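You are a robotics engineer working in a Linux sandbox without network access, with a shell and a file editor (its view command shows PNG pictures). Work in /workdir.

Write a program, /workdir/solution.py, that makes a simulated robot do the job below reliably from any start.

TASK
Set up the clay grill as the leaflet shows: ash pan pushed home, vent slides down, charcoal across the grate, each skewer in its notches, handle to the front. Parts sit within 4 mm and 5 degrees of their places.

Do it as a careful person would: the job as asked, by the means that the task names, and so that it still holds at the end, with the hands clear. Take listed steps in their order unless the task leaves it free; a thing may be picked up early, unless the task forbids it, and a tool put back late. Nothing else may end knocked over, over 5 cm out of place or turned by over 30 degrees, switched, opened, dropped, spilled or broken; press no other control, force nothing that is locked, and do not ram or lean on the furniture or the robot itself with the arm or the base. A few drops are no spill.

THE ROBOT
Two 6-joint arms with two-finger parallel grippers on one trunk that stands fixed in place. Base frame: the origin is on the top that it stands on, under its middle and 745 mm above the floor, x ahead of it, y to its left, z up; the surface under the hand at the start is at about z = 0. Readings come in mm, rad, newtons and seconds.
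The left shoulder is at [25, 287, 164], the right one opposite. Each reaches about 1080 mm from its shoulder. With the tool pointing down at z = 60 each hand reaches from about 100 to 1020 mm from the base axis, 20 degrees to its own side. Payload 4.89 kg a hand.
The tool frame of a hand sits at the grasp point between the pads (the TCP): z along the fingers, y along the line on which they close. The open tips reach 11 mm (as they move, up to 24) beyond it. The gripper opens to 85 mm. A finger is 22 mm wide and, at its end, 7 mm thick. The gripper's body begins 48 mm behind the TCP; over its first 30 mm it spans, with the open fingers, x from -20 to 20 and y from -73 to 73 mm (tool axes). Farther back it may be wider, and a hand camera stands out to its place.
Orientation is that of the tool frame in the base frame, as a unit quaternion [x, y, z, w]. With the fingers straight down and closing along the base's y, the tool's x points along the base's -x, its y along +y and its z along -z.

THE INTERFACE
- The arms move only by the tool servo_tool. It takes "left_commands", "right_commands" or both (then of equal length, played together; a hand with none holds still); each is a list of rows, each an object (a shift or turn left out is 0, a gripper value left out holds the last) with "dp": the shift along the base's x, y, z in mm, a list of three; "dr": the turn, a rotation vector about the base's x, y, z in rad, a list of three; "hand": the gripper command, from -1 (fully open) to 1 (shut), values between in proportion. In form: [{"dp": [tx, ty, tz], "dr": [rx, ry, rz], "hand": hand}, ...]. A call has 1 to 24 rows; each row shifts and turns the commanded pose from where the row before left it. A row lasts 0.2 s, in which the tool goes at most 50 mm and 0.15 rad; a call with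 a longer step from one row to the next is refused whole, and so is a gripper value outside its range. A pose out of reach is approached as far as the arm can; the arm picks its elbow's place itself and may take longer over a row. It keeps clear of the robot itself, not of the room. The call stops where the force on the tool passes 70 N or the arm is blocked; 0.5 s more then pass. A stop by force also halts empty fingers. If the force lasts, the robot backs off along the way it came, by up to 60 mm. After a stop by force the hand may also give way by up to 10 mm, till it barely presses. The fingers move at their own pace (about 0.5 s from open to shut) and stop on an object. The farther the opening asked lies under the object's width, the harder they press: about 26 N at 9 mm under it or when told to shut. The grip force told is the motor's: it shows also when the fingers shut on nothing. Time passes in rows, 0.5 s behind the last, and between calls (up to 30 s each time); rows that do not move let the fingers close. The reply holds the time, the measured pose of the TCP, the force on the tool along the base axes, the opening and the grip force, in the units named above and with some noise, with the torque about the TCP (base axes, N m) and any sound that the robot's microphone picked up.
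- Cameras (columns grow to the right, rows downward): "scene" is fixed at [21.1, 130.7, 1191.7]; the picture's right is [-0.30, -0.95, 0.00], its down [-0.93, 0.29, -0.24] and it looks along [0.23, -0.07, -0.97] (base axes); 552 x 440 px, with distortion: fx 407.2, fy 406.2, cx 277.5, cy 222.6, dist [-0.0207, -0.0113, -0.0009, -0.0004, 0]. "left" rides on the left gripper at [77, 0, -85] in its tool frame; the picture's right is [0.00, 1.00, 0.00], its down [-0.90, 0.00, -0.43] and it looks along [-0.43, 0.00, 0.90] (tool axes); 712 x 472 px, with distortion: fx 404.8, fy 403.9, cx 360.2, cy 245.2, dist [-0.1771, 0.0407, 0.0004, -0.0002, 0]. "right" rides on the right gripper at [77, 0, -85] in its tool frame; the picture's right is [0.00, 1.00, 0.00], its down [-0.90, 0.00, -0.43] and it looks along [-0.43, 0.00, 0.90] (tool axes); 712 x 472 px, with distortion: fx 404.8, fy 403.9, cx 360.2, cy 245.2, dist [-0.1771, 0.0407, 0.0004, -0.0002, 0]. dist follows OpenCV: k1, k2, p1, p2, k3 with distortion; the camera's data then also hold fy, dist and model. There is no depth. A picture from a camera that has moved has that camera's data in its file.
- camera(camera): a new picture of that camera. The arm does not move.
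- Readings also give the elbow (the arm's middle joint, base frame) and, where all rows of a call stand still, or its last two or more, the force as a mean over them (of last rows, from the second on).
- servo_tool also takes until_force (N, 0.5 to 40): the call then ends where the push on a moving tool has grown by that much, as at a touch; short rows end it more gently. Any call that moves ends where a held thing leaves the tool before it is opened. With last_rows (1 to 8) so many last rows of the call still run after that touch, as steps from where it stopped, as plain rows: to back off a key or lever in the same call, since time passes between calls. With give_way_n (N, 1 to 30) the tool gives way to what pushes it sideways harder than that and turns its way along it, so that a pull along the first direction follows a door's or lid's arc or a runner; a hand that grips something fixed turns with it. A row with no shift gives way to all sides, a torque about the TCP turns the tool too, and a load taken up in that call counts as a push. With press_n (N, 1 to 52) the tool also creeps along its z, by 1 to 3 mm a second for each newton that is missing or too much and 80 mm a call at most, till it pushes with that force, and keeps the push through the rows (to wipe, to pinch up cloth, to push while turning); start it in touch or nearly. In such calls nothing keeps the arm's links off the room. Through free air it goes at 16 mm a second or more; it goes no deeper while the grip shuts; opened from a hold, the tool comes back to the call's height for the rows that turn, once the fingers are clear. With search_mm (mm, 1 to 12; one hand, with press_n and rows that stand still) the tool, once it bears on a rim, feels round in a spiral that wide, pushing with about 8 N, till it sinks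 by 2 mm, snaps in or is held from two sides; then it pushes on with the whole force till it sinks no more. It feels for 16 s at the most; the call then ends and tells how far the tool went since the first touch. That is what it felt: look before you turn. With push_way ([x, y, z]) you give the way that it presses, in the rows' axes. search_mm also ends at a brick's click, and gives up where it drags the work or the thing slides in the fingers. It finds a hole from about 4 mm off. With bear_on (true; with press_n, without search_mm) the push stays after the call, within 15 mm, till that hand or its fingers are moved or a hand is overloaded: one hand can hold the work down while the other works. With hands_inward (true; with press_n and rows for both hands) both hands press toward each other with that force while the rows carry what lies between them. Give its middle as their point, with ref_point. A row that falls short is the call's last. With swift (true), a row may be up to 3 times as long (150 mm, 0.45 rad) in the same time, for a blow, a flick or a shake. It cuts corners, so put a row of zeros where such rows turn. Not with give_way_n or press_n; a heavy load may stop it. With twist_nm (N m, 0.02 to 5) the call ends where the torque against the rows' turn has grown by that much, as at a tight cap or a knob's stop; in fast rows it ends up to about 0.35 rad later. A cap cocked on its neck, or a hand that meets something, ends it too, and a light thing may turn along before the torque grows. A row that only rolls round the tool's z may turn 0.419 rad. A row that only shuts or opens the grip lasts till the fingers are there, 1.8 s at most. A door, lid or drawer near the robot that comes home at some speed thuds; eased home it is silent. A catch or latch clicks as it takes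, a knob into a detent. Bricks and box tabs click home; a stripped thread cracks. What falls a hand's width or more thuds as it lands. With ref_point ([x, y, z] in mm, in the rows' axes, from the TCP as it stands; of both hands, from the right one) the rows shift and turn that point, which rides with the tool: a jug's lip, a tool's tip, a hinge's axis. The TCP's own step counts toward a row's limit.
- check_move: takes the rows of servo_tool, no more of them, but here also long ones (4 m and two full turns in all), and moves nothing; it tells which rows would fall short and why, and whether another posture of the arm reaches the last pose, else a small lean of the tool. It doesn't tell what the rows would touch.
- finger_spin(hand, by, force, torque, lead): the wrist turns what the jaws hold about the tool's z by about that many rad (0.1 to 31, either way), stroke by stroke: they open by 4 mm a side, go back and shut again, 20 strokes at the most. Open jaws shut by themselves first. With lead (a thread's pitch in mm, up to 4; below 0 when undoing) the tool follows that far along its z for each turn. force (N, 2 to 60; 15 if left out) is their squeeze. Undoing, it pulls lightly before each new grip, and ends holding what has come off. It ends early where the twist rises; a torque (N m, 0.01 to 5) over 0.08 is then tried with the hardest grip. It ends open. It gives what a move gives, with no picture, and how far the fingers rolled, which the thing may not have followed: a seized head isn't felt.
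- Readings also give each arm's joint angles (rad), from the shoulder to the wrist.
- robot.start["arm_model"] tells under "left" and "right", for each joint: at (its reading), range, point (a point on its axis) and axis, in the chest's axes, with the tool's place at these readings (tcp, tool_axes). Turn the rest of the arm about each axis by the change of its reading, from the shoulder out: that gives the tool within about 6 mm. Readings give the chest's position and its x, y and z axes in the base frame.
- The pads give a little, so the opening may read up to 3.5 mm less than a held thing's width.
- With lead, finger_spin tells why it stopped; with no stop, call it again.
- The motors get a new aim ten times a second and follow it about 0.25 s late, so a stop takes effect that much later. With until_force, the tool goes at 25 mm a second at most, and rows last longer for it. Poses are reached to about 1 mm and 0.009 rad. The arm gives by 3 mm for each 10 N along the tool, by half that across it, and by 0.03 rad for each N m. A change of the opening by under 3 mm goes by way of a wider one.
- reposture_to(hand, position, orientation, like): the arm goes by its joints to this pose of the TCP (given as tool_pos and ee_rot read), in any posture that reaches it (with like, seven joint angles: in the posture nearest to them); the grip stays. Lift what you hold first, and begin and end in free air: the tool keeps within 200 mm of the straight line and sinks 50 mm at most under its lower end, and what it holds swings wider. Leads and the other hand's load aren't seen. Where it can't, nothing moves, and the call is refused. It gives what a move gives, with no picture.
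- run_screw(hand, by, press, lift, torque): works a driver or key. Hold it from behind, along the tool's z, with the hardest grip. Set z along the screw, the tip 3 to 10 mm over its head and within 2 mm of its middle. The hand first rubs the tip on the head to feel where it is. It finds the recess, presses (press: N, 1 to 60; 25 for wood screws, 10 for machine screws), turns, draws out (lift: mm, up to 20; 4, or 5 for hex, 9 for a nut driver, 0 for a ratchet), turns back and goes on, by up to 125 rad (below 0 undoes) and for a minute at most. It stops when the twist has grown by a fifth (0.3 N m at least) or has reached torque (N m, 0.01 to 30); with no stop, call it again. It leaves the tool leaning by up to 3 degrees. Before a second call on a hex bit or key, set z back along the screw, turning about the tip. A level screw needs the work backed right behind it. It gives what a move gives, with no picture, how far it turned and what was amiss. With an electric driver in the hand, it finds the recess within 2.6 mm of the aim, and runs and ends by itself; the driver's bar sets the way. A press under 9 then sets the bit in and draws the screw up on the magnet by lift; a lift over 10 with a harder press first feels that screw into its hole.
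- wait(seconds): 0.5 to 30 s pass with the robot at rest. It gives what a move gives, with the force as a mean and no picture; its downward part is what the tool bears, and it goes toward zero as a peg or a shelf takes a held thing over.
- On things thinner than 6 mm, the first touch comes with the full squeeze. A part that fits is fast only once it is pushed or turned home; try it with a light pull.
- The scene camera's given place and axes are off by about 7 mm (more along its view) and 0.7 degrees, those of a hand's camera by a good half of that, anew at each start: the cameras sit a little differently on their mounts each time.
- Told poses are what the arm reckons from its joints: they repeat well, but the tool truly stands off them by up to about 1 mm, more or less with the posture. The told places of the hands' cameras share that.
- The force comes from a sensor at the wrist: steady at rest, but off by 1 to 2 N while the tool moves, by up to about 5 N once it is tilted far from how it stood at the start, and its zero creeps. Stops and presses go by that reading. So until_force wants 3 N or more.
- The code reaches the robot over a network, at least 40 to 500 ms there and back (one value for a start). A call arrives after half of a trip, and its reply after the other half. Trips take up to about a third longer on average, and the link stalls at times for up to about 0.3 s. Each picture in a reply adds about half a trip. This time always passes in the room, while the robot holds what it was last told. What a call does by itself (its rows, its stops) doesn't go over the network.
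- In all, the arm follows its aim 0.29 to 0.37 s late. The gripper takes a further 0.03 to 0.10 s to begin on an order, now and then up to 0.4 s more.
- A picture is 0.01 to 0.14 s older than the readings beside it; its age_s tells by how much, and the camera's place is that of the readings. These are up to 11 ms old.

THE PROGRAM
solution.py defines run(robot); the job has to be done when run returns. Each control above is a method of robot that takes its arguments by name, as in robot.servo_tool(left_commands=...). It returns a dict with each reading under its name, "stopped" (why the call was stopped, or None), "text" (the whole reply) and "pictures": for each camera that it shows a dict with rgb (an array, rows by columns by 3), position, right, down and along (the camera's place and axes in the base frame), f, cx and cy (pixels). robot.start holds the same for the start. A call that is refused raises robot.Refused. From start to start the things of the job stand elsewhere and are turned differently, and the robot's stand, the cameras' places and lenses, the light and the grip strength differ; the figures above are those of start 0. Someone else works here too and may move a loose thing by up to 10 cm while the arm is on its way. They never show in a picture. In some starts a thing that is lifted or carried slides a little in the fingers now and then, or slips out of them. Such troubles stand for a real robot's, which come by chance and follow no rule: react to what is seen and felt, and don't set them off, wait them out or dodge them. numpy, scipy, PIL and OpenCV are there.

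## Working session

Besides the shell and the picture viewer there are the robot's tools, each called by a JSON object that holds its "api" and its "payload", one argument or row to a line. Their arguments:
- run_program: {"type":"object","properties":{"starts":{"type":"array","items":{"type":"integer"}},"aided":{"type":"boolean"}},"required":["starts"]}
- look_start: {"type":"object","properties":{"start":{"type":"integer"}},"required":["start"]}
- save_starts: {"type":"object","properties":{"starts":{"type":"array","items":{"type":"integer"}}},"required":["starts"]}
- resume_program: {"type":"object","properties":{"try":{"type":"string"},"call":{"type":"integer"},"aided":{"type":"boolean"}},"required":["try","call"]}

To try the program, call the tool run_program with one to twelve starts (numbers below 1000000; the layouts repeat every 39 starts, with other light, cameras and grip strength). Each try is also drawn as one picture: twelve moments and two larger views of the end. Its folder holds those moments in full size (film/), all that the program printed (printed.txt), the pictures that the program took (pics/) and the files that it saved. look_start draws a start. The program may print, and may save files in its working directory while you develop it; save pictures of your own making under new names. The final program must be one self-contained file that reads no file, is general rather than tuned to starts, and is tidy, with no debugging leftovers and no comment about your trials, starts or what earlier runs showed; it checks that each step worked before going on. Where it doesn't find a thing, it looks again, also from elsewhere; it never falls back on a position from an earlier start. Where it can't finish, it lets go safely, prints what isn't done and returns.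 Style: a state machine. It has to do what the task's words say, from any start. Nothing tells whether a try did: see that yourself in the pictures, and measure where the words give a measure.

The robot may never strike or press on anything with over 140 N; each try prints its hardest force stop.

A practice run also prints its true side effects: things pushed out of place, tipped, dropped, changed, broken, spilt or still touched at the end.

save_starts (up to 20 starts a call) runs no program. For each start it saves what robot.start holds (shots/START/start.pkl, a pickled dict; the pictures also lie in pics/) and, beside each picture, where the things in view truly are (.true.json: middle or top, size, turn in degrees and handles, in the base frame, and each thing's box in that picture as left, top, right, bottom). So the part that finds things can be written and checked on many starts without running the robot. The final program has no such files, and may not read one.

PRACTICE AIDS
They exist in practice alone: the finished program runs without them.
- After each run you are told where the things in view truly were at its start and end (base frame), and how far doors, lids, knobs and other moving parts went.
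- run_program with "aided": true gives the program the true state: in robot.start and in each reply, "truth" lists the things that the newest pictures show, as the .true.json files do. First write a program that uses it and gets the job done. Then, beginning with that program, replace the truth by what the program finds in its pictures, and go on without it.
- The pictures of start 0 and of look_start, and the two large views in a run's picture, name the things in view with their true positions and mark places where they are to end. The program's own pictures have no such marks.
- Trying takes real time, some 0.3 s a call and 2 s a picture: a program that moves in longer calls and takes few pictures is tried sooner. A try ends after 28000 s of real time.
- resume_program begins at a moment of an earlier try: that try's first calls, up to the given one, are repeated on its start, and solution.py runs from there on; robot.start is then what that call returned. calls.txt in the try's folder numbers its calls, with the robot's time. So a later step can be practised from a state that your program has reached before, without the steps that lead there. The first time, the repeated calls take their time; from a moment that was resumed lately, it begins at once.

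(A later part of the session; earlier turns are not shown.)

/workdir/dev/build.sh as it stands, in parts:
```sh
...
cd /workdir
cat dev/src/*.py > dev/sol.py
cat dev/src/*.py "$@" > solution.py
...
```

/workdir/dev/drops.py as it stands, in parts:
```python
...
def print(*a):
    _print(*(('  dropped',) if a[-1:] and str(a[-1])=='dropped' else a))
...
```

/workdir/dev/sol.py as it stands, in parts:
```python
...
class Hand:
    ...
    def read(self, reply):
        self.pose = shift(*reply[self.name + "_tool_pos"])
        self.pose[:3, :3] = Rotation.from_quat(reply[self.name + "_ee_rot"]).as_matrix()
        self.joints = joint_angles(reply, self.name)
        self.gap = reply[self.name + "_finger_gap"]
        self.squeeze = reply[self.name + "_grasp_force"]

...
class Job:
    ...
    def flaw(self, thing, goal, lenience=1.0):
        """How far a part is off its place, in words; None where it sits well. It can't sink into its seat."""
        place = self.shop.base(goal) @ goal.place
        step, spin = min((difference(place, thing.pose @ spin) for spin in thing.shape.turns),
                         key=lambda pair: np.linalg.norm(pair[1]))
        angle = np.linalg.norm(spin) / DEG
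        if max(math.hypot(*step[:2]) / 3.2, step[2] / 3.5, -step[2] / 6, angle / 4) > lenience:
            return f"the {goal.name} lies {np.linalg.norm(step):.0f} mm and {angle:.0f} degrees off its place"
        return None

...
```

```bash
cd /workdir; grep -E '\] (grill|rim frame) s=0\.[1-8]' runs/046_*/log.txt runs/039_*/log.txt | cut -c6-175 | head -40; cd dev; export OMP_NUM_THREADS=1 OPENBLAS_NUM_THREADS=1; python3 rlib.py 046_start94 b 30 31 32 33
```

```text
046_start100/log.txt:    fit v[33, 34] grill s=0.86 last=[1.0, 284.92] d=[ 0.3 -0.7 -0.2] r=[0. 0. 0.] vs truth [ 0.3 -0.6  5. ] yaw -0.1 tilt 0.0/0
046_start100/log.txt:    fit v[43, 44, 45, 46] grill s=0.86 last=[0.0, 0.0] d=[ 0.4  0.3 -0.1] r=[ 0.   0.  -0.1] vs truth [ 1.  -0.6  5.1] yaw -0.1 tilt 0.0/0
046_start101/log.txt:    fit v[21, 22] grill s=0.80 last=[0.75, 148.49] d=[-0.1  0.9  0.5] r=[0. 0. 0.] vs truth [0.  0.9 4.9] yaw 0.0 tilt 0.0/0
046_start101/log.txt:    fit v[26, 27] grill s=0.86 last=[0.73, 132.69] d=[-0.3 -0.1 -0.1] r=[0.  0.  0.1] vs truth [-0.1 -0.1  4.3] yaw 0.1 tilt 0.0/0
046_start101/log.txt:    fit v[30] grill s=0.88 last=[0.88, 104.59] d=[0.7 0.5 0.6] r=[ 0.   0.  -0.1] vs truth [0.6 0.5 5. ] yaw -0.0 tilt 0.0/0
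046_start101/log.txt:    fit v[60] rim frame s=0.87 last=[0.87, 130.01] d=[0.5 0.6 0.3] r=[ 0.  -0.   0.1] vs truth [ 0.3 -0.5 -0.4] yaw 0.1 tilt 0.1/0
046_start101/log.txt:    fit v[70] rim frame s=0.62 last=[0.62, 229.52] d=[ 0.1  1.9 -0.5] r=[0.  0.  0.1] vs truth [ 0.2  0.3 -1.2] yaw 0.0 tilt 0.1/0
046_start101/log.txt:    fit v[75] rim frame s=0.67 last=[0.67, 177.38] d=[-0.7  0.5 -0.4] r=[-0. -0. -0.] vs truth [-0.1  0.1 -1.1] yaw 0.0 tilt 0.1/0
046_start90/log.txt:    fit v[23, 24] grill s=0.87 last=[0.67, 221.27] d=[ 0.1 -0.1 -0.7] r=[ 0.   0.  -0.1] vs truth [-0.2 -0.8  3.8] yaw 0.1 tilt 0.0/0
046_start90/log.txt:    fit v[61] grill s=0.89 last=[0.89, 182.82] d=[-0.3  1.3  0.3] r=[0.  0.  0.1] vs truth [-0.3  0.2  4.9] yaw 0.3 tilt 0.0/0
046_start90/log.txt:    fit v[62, 63] grill s=0.86 last=[1.0, 276.27] d=[-0.  -0.5  0.7] r=[ 0.  0. -0.] vs truth [-0.4 -0.3  5.3] yaw 0.3 tilt 0.0/0
046_start90/log.txt:    fit v[86] rim frame s=0.84 last=[0.84, 166.27] d=[-0.1  0.7  0.3] r=[0.  0.  0.2] vs truth [ 0.4 -0.8  0.2] yaw -0.4 tilt 0.6/0
046_start90/log.txt:    fit v[92, 93] rim frame s=0.88 last=[0.98, 169.57] d=[-0.3 -0.3 -1.1] r=[ 0. -0.  0.] vs truth [-0.1 -1.  -1.2] yaw -0.4 tilt 0.6/0
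046_start91/log.txt:    fit v[30, 31] grill s=0.86 last=[0.68, 205.74] d=[ 0.1  0.  -0.2] r=[0.  0.  0.1] vs truth [ 0.2 -0.8  4.5] yaw -0.2 tilt 0.0/0
046_start91/log.txt:    fit v[34] grill s=0.81 last=[0.81, 95.42] d=[-0.1 -0.6 -0.1] r=[ 0.   0.  -0.2] vs truth [ 0.  -1.4  4.5] yaw -0.3 tilt 0.0/0
046_start91/log.txt:    fit v[35] grill s=0.87 last=[0.87, 100.66] d=[0.3 0.1 0.3] r=[0. 0. 0.] vs truth [ 0.3 -1.3  4.9] yaw -0.3 tilt 0.0/0
046_start91/log.txt:    fit v[36] grill s=0.79 last=[0.79, 100.89] d=[-0.1  0.3  0.2] r=[ 0.  0. -0.] vs truth [ 0.2 -1.   4.9] yaw -0.3 tilt 0.0/0
046_start91/log.txt:    fit v[37] grill s=0.84 last=[0.84, 111.71] d=[-0.   1.3 -0.2] r=[0.  0.  0.1] vs truth [0.1 0.4 4.5] yaw -0.2 tilt 0.0/0
046_start91/log.txt:    fit v[73] rim frame s=0.81 last=[0.81, 87.65] d=[ 0.4 -0.4  0.8] r=[0.  0.  0.1] vs truth [ 0.3 -0.2  0.5] yaw -0.2 tilt 0.1/0
046_start91/log.txt:    fit v[79, 80] rim frame s=0.89 last=[0.74, 192.26] d=[-0.1  0.1  0.7] r=[ 0.  0. -0.] vs truth [ 0.  -0.1  0.3] yaw -0.1 tilt 0.1/0
046_start91/log.txt:    fit v[88] rim frame s=0.63 last=[0.63, 187.17] d=[-0.2 -0.2 -0.3] r=[ 0. -0. -0.] vs truth [-0.1 -0.4 -0.7] yaw -0.1 tilt 0.1/0
046_start92/log.txt:    fit v[18, 19] grill s=0.85 last=[0.81, 156.32] d=[-0.   0.7  0.4] r=[ 0.  0. -0.] vs truth [-0.3  0.3  5.1] yaw -0.4 tilt 0.0/0
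046_start92/log.txt:    fit v[33, 34] grill s=0.89 last=[0.98, 283.92] d=[ 0.6 -0.1  0.4] r=[0.  0.  0.1] vs truth [ 0.7 -0.2  5. ] yaw -0.4 tilt 0.0/0
046_start93/log.txt:    fit v[43] grill s=0.78 last=[0.78, 114.45] d=[ 0.1 -0.9  0.2] r=[ 0.   0.  -0.1] vs truth [ 0.4 -0.6  4.5] yaw 0.3 tilt 0.0/0
046_start93/log.txt:    fit v[58] rim frame s=0.89 last=[0.89, 161.58] d=[-0.9 -0.7  0.2] r=[-0.  -0.   0.1] vs truth [-0.4 -0.5 -0. ] yaw 0.6 tilt 0.1/0
046_start93/log.txt:    fit v[73] rim frame s=0.83 last=[0.83, 356.54] d=[-0.2  0.6  0.4] r=[-0. -0.  0.] vs truth [0.2 0.3 0.1] yaw 0.6 tilt 0.1/0
046_start93/log.txt:    fit v[74] rim frame s=0.85 last=[0.85, 297.58] d=[-0.2 -0.6  0.3] r=[-0.  0. -0.] vs truth [-0.  -0.3  0.1] yaw 0.5 tilt 0.1/0
046_start93/log.txt:    fit v[75, 76] rim frame s=0.86 last=[0.86, 299.24] d=[ 0.6 -0.6  1.1] r=[ 0.  0. -0.] vs truth [ 0.6 -0.9  0.9] yaw 0.5 tilt 0.1/0
046_start94/log.txt:    fit v[22] grill s=0.89 last=[0.89, 106.02] d=[ 1.7 -1.3  0.5] r=[ 0.  0. -0.] vs truth [ 1.7 -0.4  5.3] yaw 0.5 tilt 0.0/0
046_start94/log.txt:    fit v[28] grill s=0.80 last=[0.8, 96.57] d=[-1.4  0.5 -0.2] r=[0.  0.  0.2] vs truth [0.9 0.1 4.6] yaw 0.4 tilt 0.0/0
046_start94/log.txt:    fit v[30, 31] grill s=0.76 last=[0.5, 188.2] d=[-0.2  0.1 -0.9] r=[0. 0. 0.] vs truth [0.3 1.2 3.9] yaw 0.4 tilt 0.0/0
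046_start94/log.txt:    fit v[30, 31, 32, 33] grill s=0.57 last=[0.99, 107.12] d=[ 0.3 -2.5 -0.8] r=[0. 0. 0.] vs truth [ 0.6 -1.3  4. ] yaw 0.4 tilt 0.0/0
046_start94/log.txt:    fit v[38] grill s=0.87 last=[0.87, 101.37] d=[ 0.1  0.2 -0.2] r=[ 0.  0. -0.] vs truth [0.3 0.9 4.6] yaw 0.5 tilt 0.0/0
046_start94/log.txt:    fit v[56] grill s=0.76 last=[0.76, 143.08] d=[-2.5 -1.7  0.4] r=[ 0.  0. -0.] vs truth [-0.6 -1.   5.2] yaw 0.5 tilt 0.0/0
046_start94/log.txt:    fit v[75, 76] rim frame s=0.87 last=[0.82, 237.32] d=[ 0.3 -0.1 -0.5] r=[-0. -0.  0.] vs truth [ 0.3  1.7 -0.2] yaw 0.5 tilt 0.5/0
046_start94/log.txt:    fit v[79] rim frame s=0.88 last=[0.88, 83.55] d=[-0.3 -0.3 -0.4] r=[-0.  -0.   0.1] vs truth [-0.   1.4 -0.1] yaw 0.6 tilt 0.5/0
046_start94/log.txt:    fit v[96, 97] rim frame s=0.89 last=[0.71, 153.27] d=[ 0.  -0.1  0.5] r=[ 0.  0. -0.] vs truth [1.2 1.9 0.8] yaw 0.5 tilt 0.5/0
046_start94/log.txt:    fit v[101, 102] rim frame s=0.85 last=[0.86, 116.24] d=[0.4 1.2 0.8] r=[0.  0.  0.1] vs truth [1.3 2.8 1.1] yaw 0.7 tilt 0.5/0
046_start95/log.txt:    fit v[23, 24] grill s=0.80 last=[0.56, 221.77] d=[-0.4 -0.  -1.5] r=[0.  0.  0.1] vs truth [-0.1 -0.6  2.5] yaw 0.0 tilt 0.0/0
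046_start95/log.txt:    fit v[23, 24, 25, 26] grill s=0.56 last=[0.87, 182.22] d=[ 0.   1.8 -1.5] r=[ 0.  0. -0.] vs truth [-0.1  1.2  2.5] yaw 0.0 tilt 0.0/0
```

View /workdir/dev/a.png

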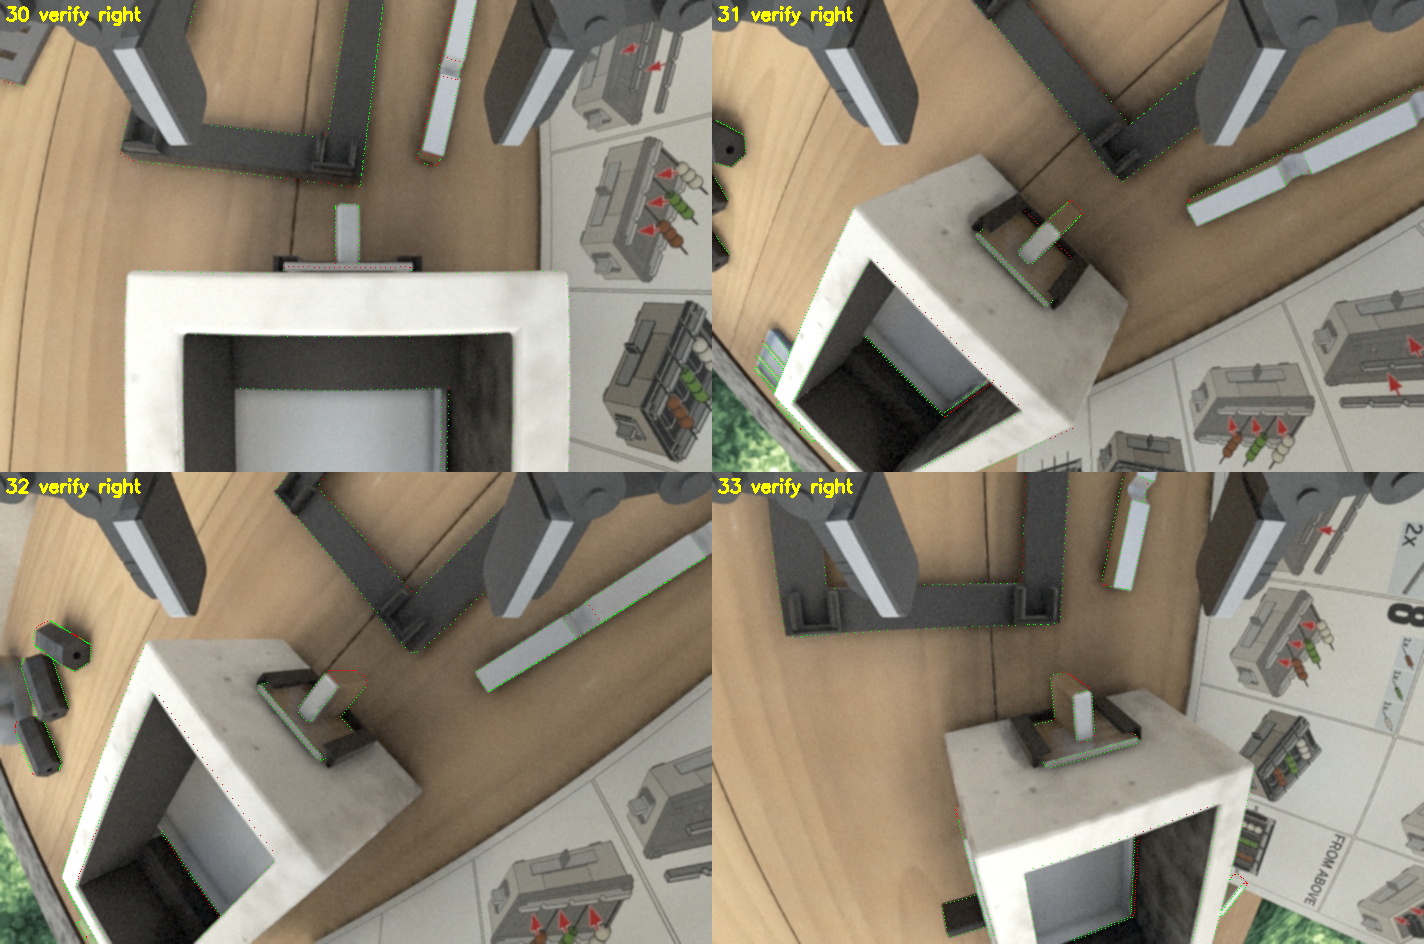

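```bash
cd /workdir; sed -i 's|-step\[2\] / 6, angle / 4) > lenience|-step[2] / 6, angle / 4.5) > lenience|' dev/src/70_job.py; python3 - <<'E'
import glob,re
for i,f in enumerate(sorted(glob.glob('dev/src/*.py'))):
    s=open(f).read().strip('\n')+'\n'
    if i:
        s='\n\n'+s
    s=re.sub(r'^# -+ (.*)$',lambda m:'# '+'-'*(95-len(m.group(1)))+' '+m.group(1),s,flags=re.M)
    open(f,'w').write(s)
E
dev/build.sh; cat > dev/unused.py <<'E'
import ast,re,collections
src=open('/workdir/dev/sol.py').read();t=ast.parse(src)
names=collections.Counter(re.findall(r'[A-Za-z_]\w*',src))
for n in ast.walk(t):
    if isinstance(n,(ast.FunctionDef,ast.ClassDef)) and names[n.name]<2 and not n.name.startswith('__'): print('unused def',n.name)
    if isinstance(n,ast.Name) and isinstance(n.ctx,ast.Store) and names[n.id]<2: print('unused var',n.id)
    if isinstance(n,ast.Attribute) and isinstance(n.ctx,ast.Store) and names[n.attr]<2: print('unused attr',n.attr)
    if isinstance(n,ast.alias) and names[n.asname or n.name]<2: print('unused import',n.name)
    if isinstance(n,ast.FunctionDef):
        loads={m.id for m in ast.walk(n) if isinstance(m,ast.Name) and isinstance(m.ctx,ast.Load)}
        for m in ast.walk(n):
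            if isinstance(m,ast.Name) and isinstance(m.ctx,ast.Store) and m.id not in loads and m.id!='_': print('local',n.name,m.id)
        for a in n.args.args:
            if a.arg not in loads and a.arg!='self': print('arg',n.name,a.arg)
print(len(src.split('\n')),'lines; longest',max(map(len,src.split('\n'))),'triple blanks',src.count('\n\n\n\n'))
E
python3 dev/unused.py
```

```text
local twist_of x
local twist_of y
2255 lines; longest 120 triple blanks 0
```

```bash
cd /workdir; ls; ls runs | tail -20; wc -l solution.py; cat dev/build.sh; head -40 solution.py
```

```text
__pycache__
dev
pics
runs
shots
solution.py
start0
041_start89
042_start89
043_start89
044_start89
045_start89
046_start100
046_start101
046_start90
046_start91
046_start92
046_start93
046_start94
046_start95
046_start96
046_start97
046_start98
046_start99
047_start98
048_start98
049_start90
2254 solution.py
#!/bin/bash
# usage: build.sh [extra files]  -> solution.py (and dev/sol.py for offline import)
cd /workdir
cat dev/src/*.py > dev/sol.py
cat dev/src/*.py "$@" > solution.py
python3 -m py_compile solution.py
"""Sets up the clay grill as its leaflet shows.

The hand cameras survey the table, and each part is found by fitting its outline to the
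pictures. A state machine then takes the leaflet's steps in order. For each part it plans a
grip that clears the room, looks again, grips, measures the part in the hand, seats it by
touch and checks the result. Lengths are in mm, angles in rad and poses are 4 x 4 matrices.
"""
import functools
import itertools
import math
from collections import Counter, namedtuple

import cv2
import numpy as np
from scipy.linalg import block_diag, eigh
from scipy.ndimage import maximum_filter1d, uniform_filter1d
from scipy.optimize import linprog
from scipy.spatial.transform import Rotation

# --------------------------------------------------------------------------------------- geometry

X, Y, Z = np.eye(3)
DEG = math.pi / 180
inverse = np.linalg.inv


def shift(x=0.0, y=0.0, z=0.0):
    pose = np.eye(4)
    pose[:3, 3] = x, y, z
    return pose


def turn(axis, angle):
    pose = np.eye(4)
    pose[:3, :3] = cv2.Rodrigues(np.asarray(axis, float) * angle)[0]
    return pose


def standing(x, y, yaw, z=0.0):
    return shift(x, y, z) @ turn(Z, yaw)
```

```bash
cd /workdir; cp -r dev/src dev/src_050; cp solution.py dev/solution_clean_050.py; dev/build.sh dev/debug.py; wc -l solution.py; cat dev/debug.py | head -80
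```

```text
2348 solution.py


# ---- development hooks
import pickle, time as _time
np.set_printoptions(precision=1, suppress=True, linewidth=170)
import builtins
def print(*a):
    with open('log.txt','a') as f: builtins.print(*a,file=f)
    if str(a[0])[:4] in('Setb','Not ','The ','Ther','call','Move','DROP'): builtins.print(*[str(x)[:90] for x in a])
_N={'clay grill':GRILL,'ash pan':PAN,'fire grate':GRATE,'charcoal log':LOG,'rim frame':FRAME,'notched bar':BAR,'vent slide':SLIDE,'dumpling skewer':DUMPLING,'leek skewer':LEEK,'meatball skewer':MEATBALL,'square dish':DISH,'leaflet':LEAFLET}
_D=dict(job=None,state='',n=0,calls=0,t=0.0,truth=[])
def _true(shape,pose):
    c=moved(pose,np.array(shape.solid.edges()).reshape(-1,3));mid=(np.array(shape.solid.edges()).reshape(-1,3));mid=moved(pose,(mid.min(0)+mid.max(0))/2)
    T=[t for t in _D['truth'] if _N.get(t['name']) is shape]
    if not T: return ''
    t=min(T,key=lambda t:np.linalg.norm(mid-t['centre']))
    dy=(yaw_of(pose)/DEG-t['yaw']+180/len(shape.turns))%(360/len(shape.turns))-180/len(shape.turns)
    return f"vs truth {mid-t['centre']} yaw {dy:.1f} tilt {math.degrees(math.acos(min(1,pose[2,2]))):.1f}/{t['tilt']}"
def _where(r,h):
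    j=_D['job']
    try:
        T=shift(*r[h+'_tool_pos']);T[:3,:3]=Rotation.from_quat(r[h+'_ee_rot']).as_matrix()
        d,r2=difference(j.plan.goal.place,inverse(j.shop.base(j.plan.goal))@T@j.plan.hand.load.pose);return f'{d} {r2/DEG}'
    except Exception: return ''
_seen=[]
def _watch():
    j=_D['job'];first=not _seen
    for t in _D['truth']:
        if t['name'] in _N and not any(n==t['name'] and np.linalg.norm(np.subtract(c,t['centre']))<3.5 for n,c in _seen):
            _seen.append((t['name'],t['centre']))
            if sum(n==t['name'] for n,c in _seen)>{'charcoal log':3,'vent slide':2,'notched bar':2}.get(t['name'],1) and not(j.plan and j.plan.thing.shape is _N[t['name']] and _D['state'] in('align','verify')):
                print('   MOVED',_D['state'],t['name'],t['centre'],t['yaw'],'tilt',t['tilt'])
class _Robot:
    def __init__(s,r): s.r=r;s.start=r.start;s.Refused=r.Refused
    def __getattr__(s,k):
        f=getattr(s.r,k)
        def g(**a):
            r=f(**a);_D['calls']+=1;_D['t']=r.get('time',_D['t'])
            if k=='camera': _D['truth']=r.get('truth') or [];_D['pic']=r['pictures'][a['camera']];_watch()
            elif r.get('stopped') or 'sound' in r['text'].lower():
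                h='left' if 'left_commands' in a else 'right'
                print('      stop:',(r.get('stopped') or '').replace('the force on the tool changed by as much as was asked; the commanded pose now lies on the row\'s line, as far along as the tool got','touch'),np.array(r[h+'_wrist_force']),'at',_where(r,h),[l for l in r['text'].split('\n') if 'sound' in l.lower()])
            return r
        return g
_look=Workshop.look
def _look2(shop,hand):
    v=_look(shop,hand);_D['n']+=1;v.n=_D['n']
    pic=dict(_D['pic']);pic['rgb']=cv2.imencode('.png',pic['rgb'])[1]
    idx=lambda t:(t.shape.name,t.pose.copy(),t.held)
    pickle.dump(dict(pic=pic,hand=hand.name,tool=hand.pose,gap=hand.gap,mount=hand.mount.pose,arms=(v.arms.poses,v.arms.halves),truth=_D['truth'],state=_D['state'],
        joints={h.name:h.joints for h in shop.hands},seated={k:shop.things.index(t) for k,t in shop.seated.items()},lead=_D.get('lead'),things=[idx(t) for t in shop.things+[h.load for h in shop.hands if h.load]]),open(f'v{v.n:03}.pkl','wb'))
    return v
Workshop.look=_look2
_depth=[0]
def _logged(f):
    def g(views,thing,solid,spread,*a):
        before=thing.pose.copy();_depth[0]+=1;s=f(views,thing,solid,spread,*a);_depth[0]-=1
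        if not _depth[0] and _D['state'] not in('find_parts','sweep') and not _D.get('quiet') and thing.shape is not PADS:
            d,r=difference(before,thing.pose);P=views[-1].tool@thing.pose if thing.held else thing.pose
            print(f"    fit v{[v.n for v in views]} {thing.shape.name}{' held' if thing.held else ''} s={s.share:.2f} last={np.array(support(views[-1:],thing,solid)).round(2).tolist()} d={d} r={r/DEG}",_true(thing.shape,P))
        return s
    return g
locate=_logged(locate);refit=_logged(refit)
def _wrap(name):
    f=getattr(Job,name)
    def g(job):
        known=[id(t) for t in job.shop.things];_D['state']=name;t0=_time.process_time();r=f(job);p=job.plan
        if name=='choose' and r==job.approach:
            z=p.grip.tool[:3,2];print(f"[{_D['calls']} t={_D['t']:.0f}] PLAN {p.thing.shape.name} at {p.thing.pose[:3,3]} -> {p.goal.name or p.goal.place[:2,3]} {p.hand.name} lean {math.degrees(math.acos(-z[2])):.0f} x {p.grip.tool[:3,0]} open {p.grip.opening} cost {p.cost:.1f} cpu {_time.process_time()-t0:.1f}")
        if name=='grip': print('    gap',p.hand.gap,p.hand.squeeze)
        if name=='seat' and r==job.release:
            B=job.shop.base(p.goal);d,r2=difference(p.goal.place,inverse(B)@p.hand.pose@p.hand.load.pose);print('    seated off',d,r2/DEG,'squeeze',p.hand.squeeze,'tries',job.tries)
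        if name=='seat' and r!=job.release: print('    not seated, try',job.tries)
        if name=='verify' and p.goal.name:
            d,r2=difference(p.goal.place,inverse(job.shop.grill.pose)@p.thing.pose);print('    VERIFY',p.goal.name,d,r2/DEG)
        if name in('inspect','sweep','make_room','review','sight_grill','second_look'): print(f"[{_D['calls']} t={_D['t']:.0f}] {name} up to v{_D['n']}",[f'{t.shape.name} {_true(t.shape,t.pose)}' for t in job.shop.things if id(t) not in known],[s.name for s in job.missing()])
        if name in('find_parts','inspect'): print('   found',[(t.shape.name[:6],*t.pose[:2,3].round().astype(int).tolist(),round(yaw_of(t.pose)/DEG)) for t in job.shop.things if id(t) not in known],f'cpu {_time.process_time()-t0:.1f}')
        return r
    setattr(Job,name,g)
for _n in 'survey find_grill calibrate find_front find_parts inspect sweep make_room sight_grill free_hand choose approach grip carry align seat release verify recover let_go review second_look finish'.split():
```

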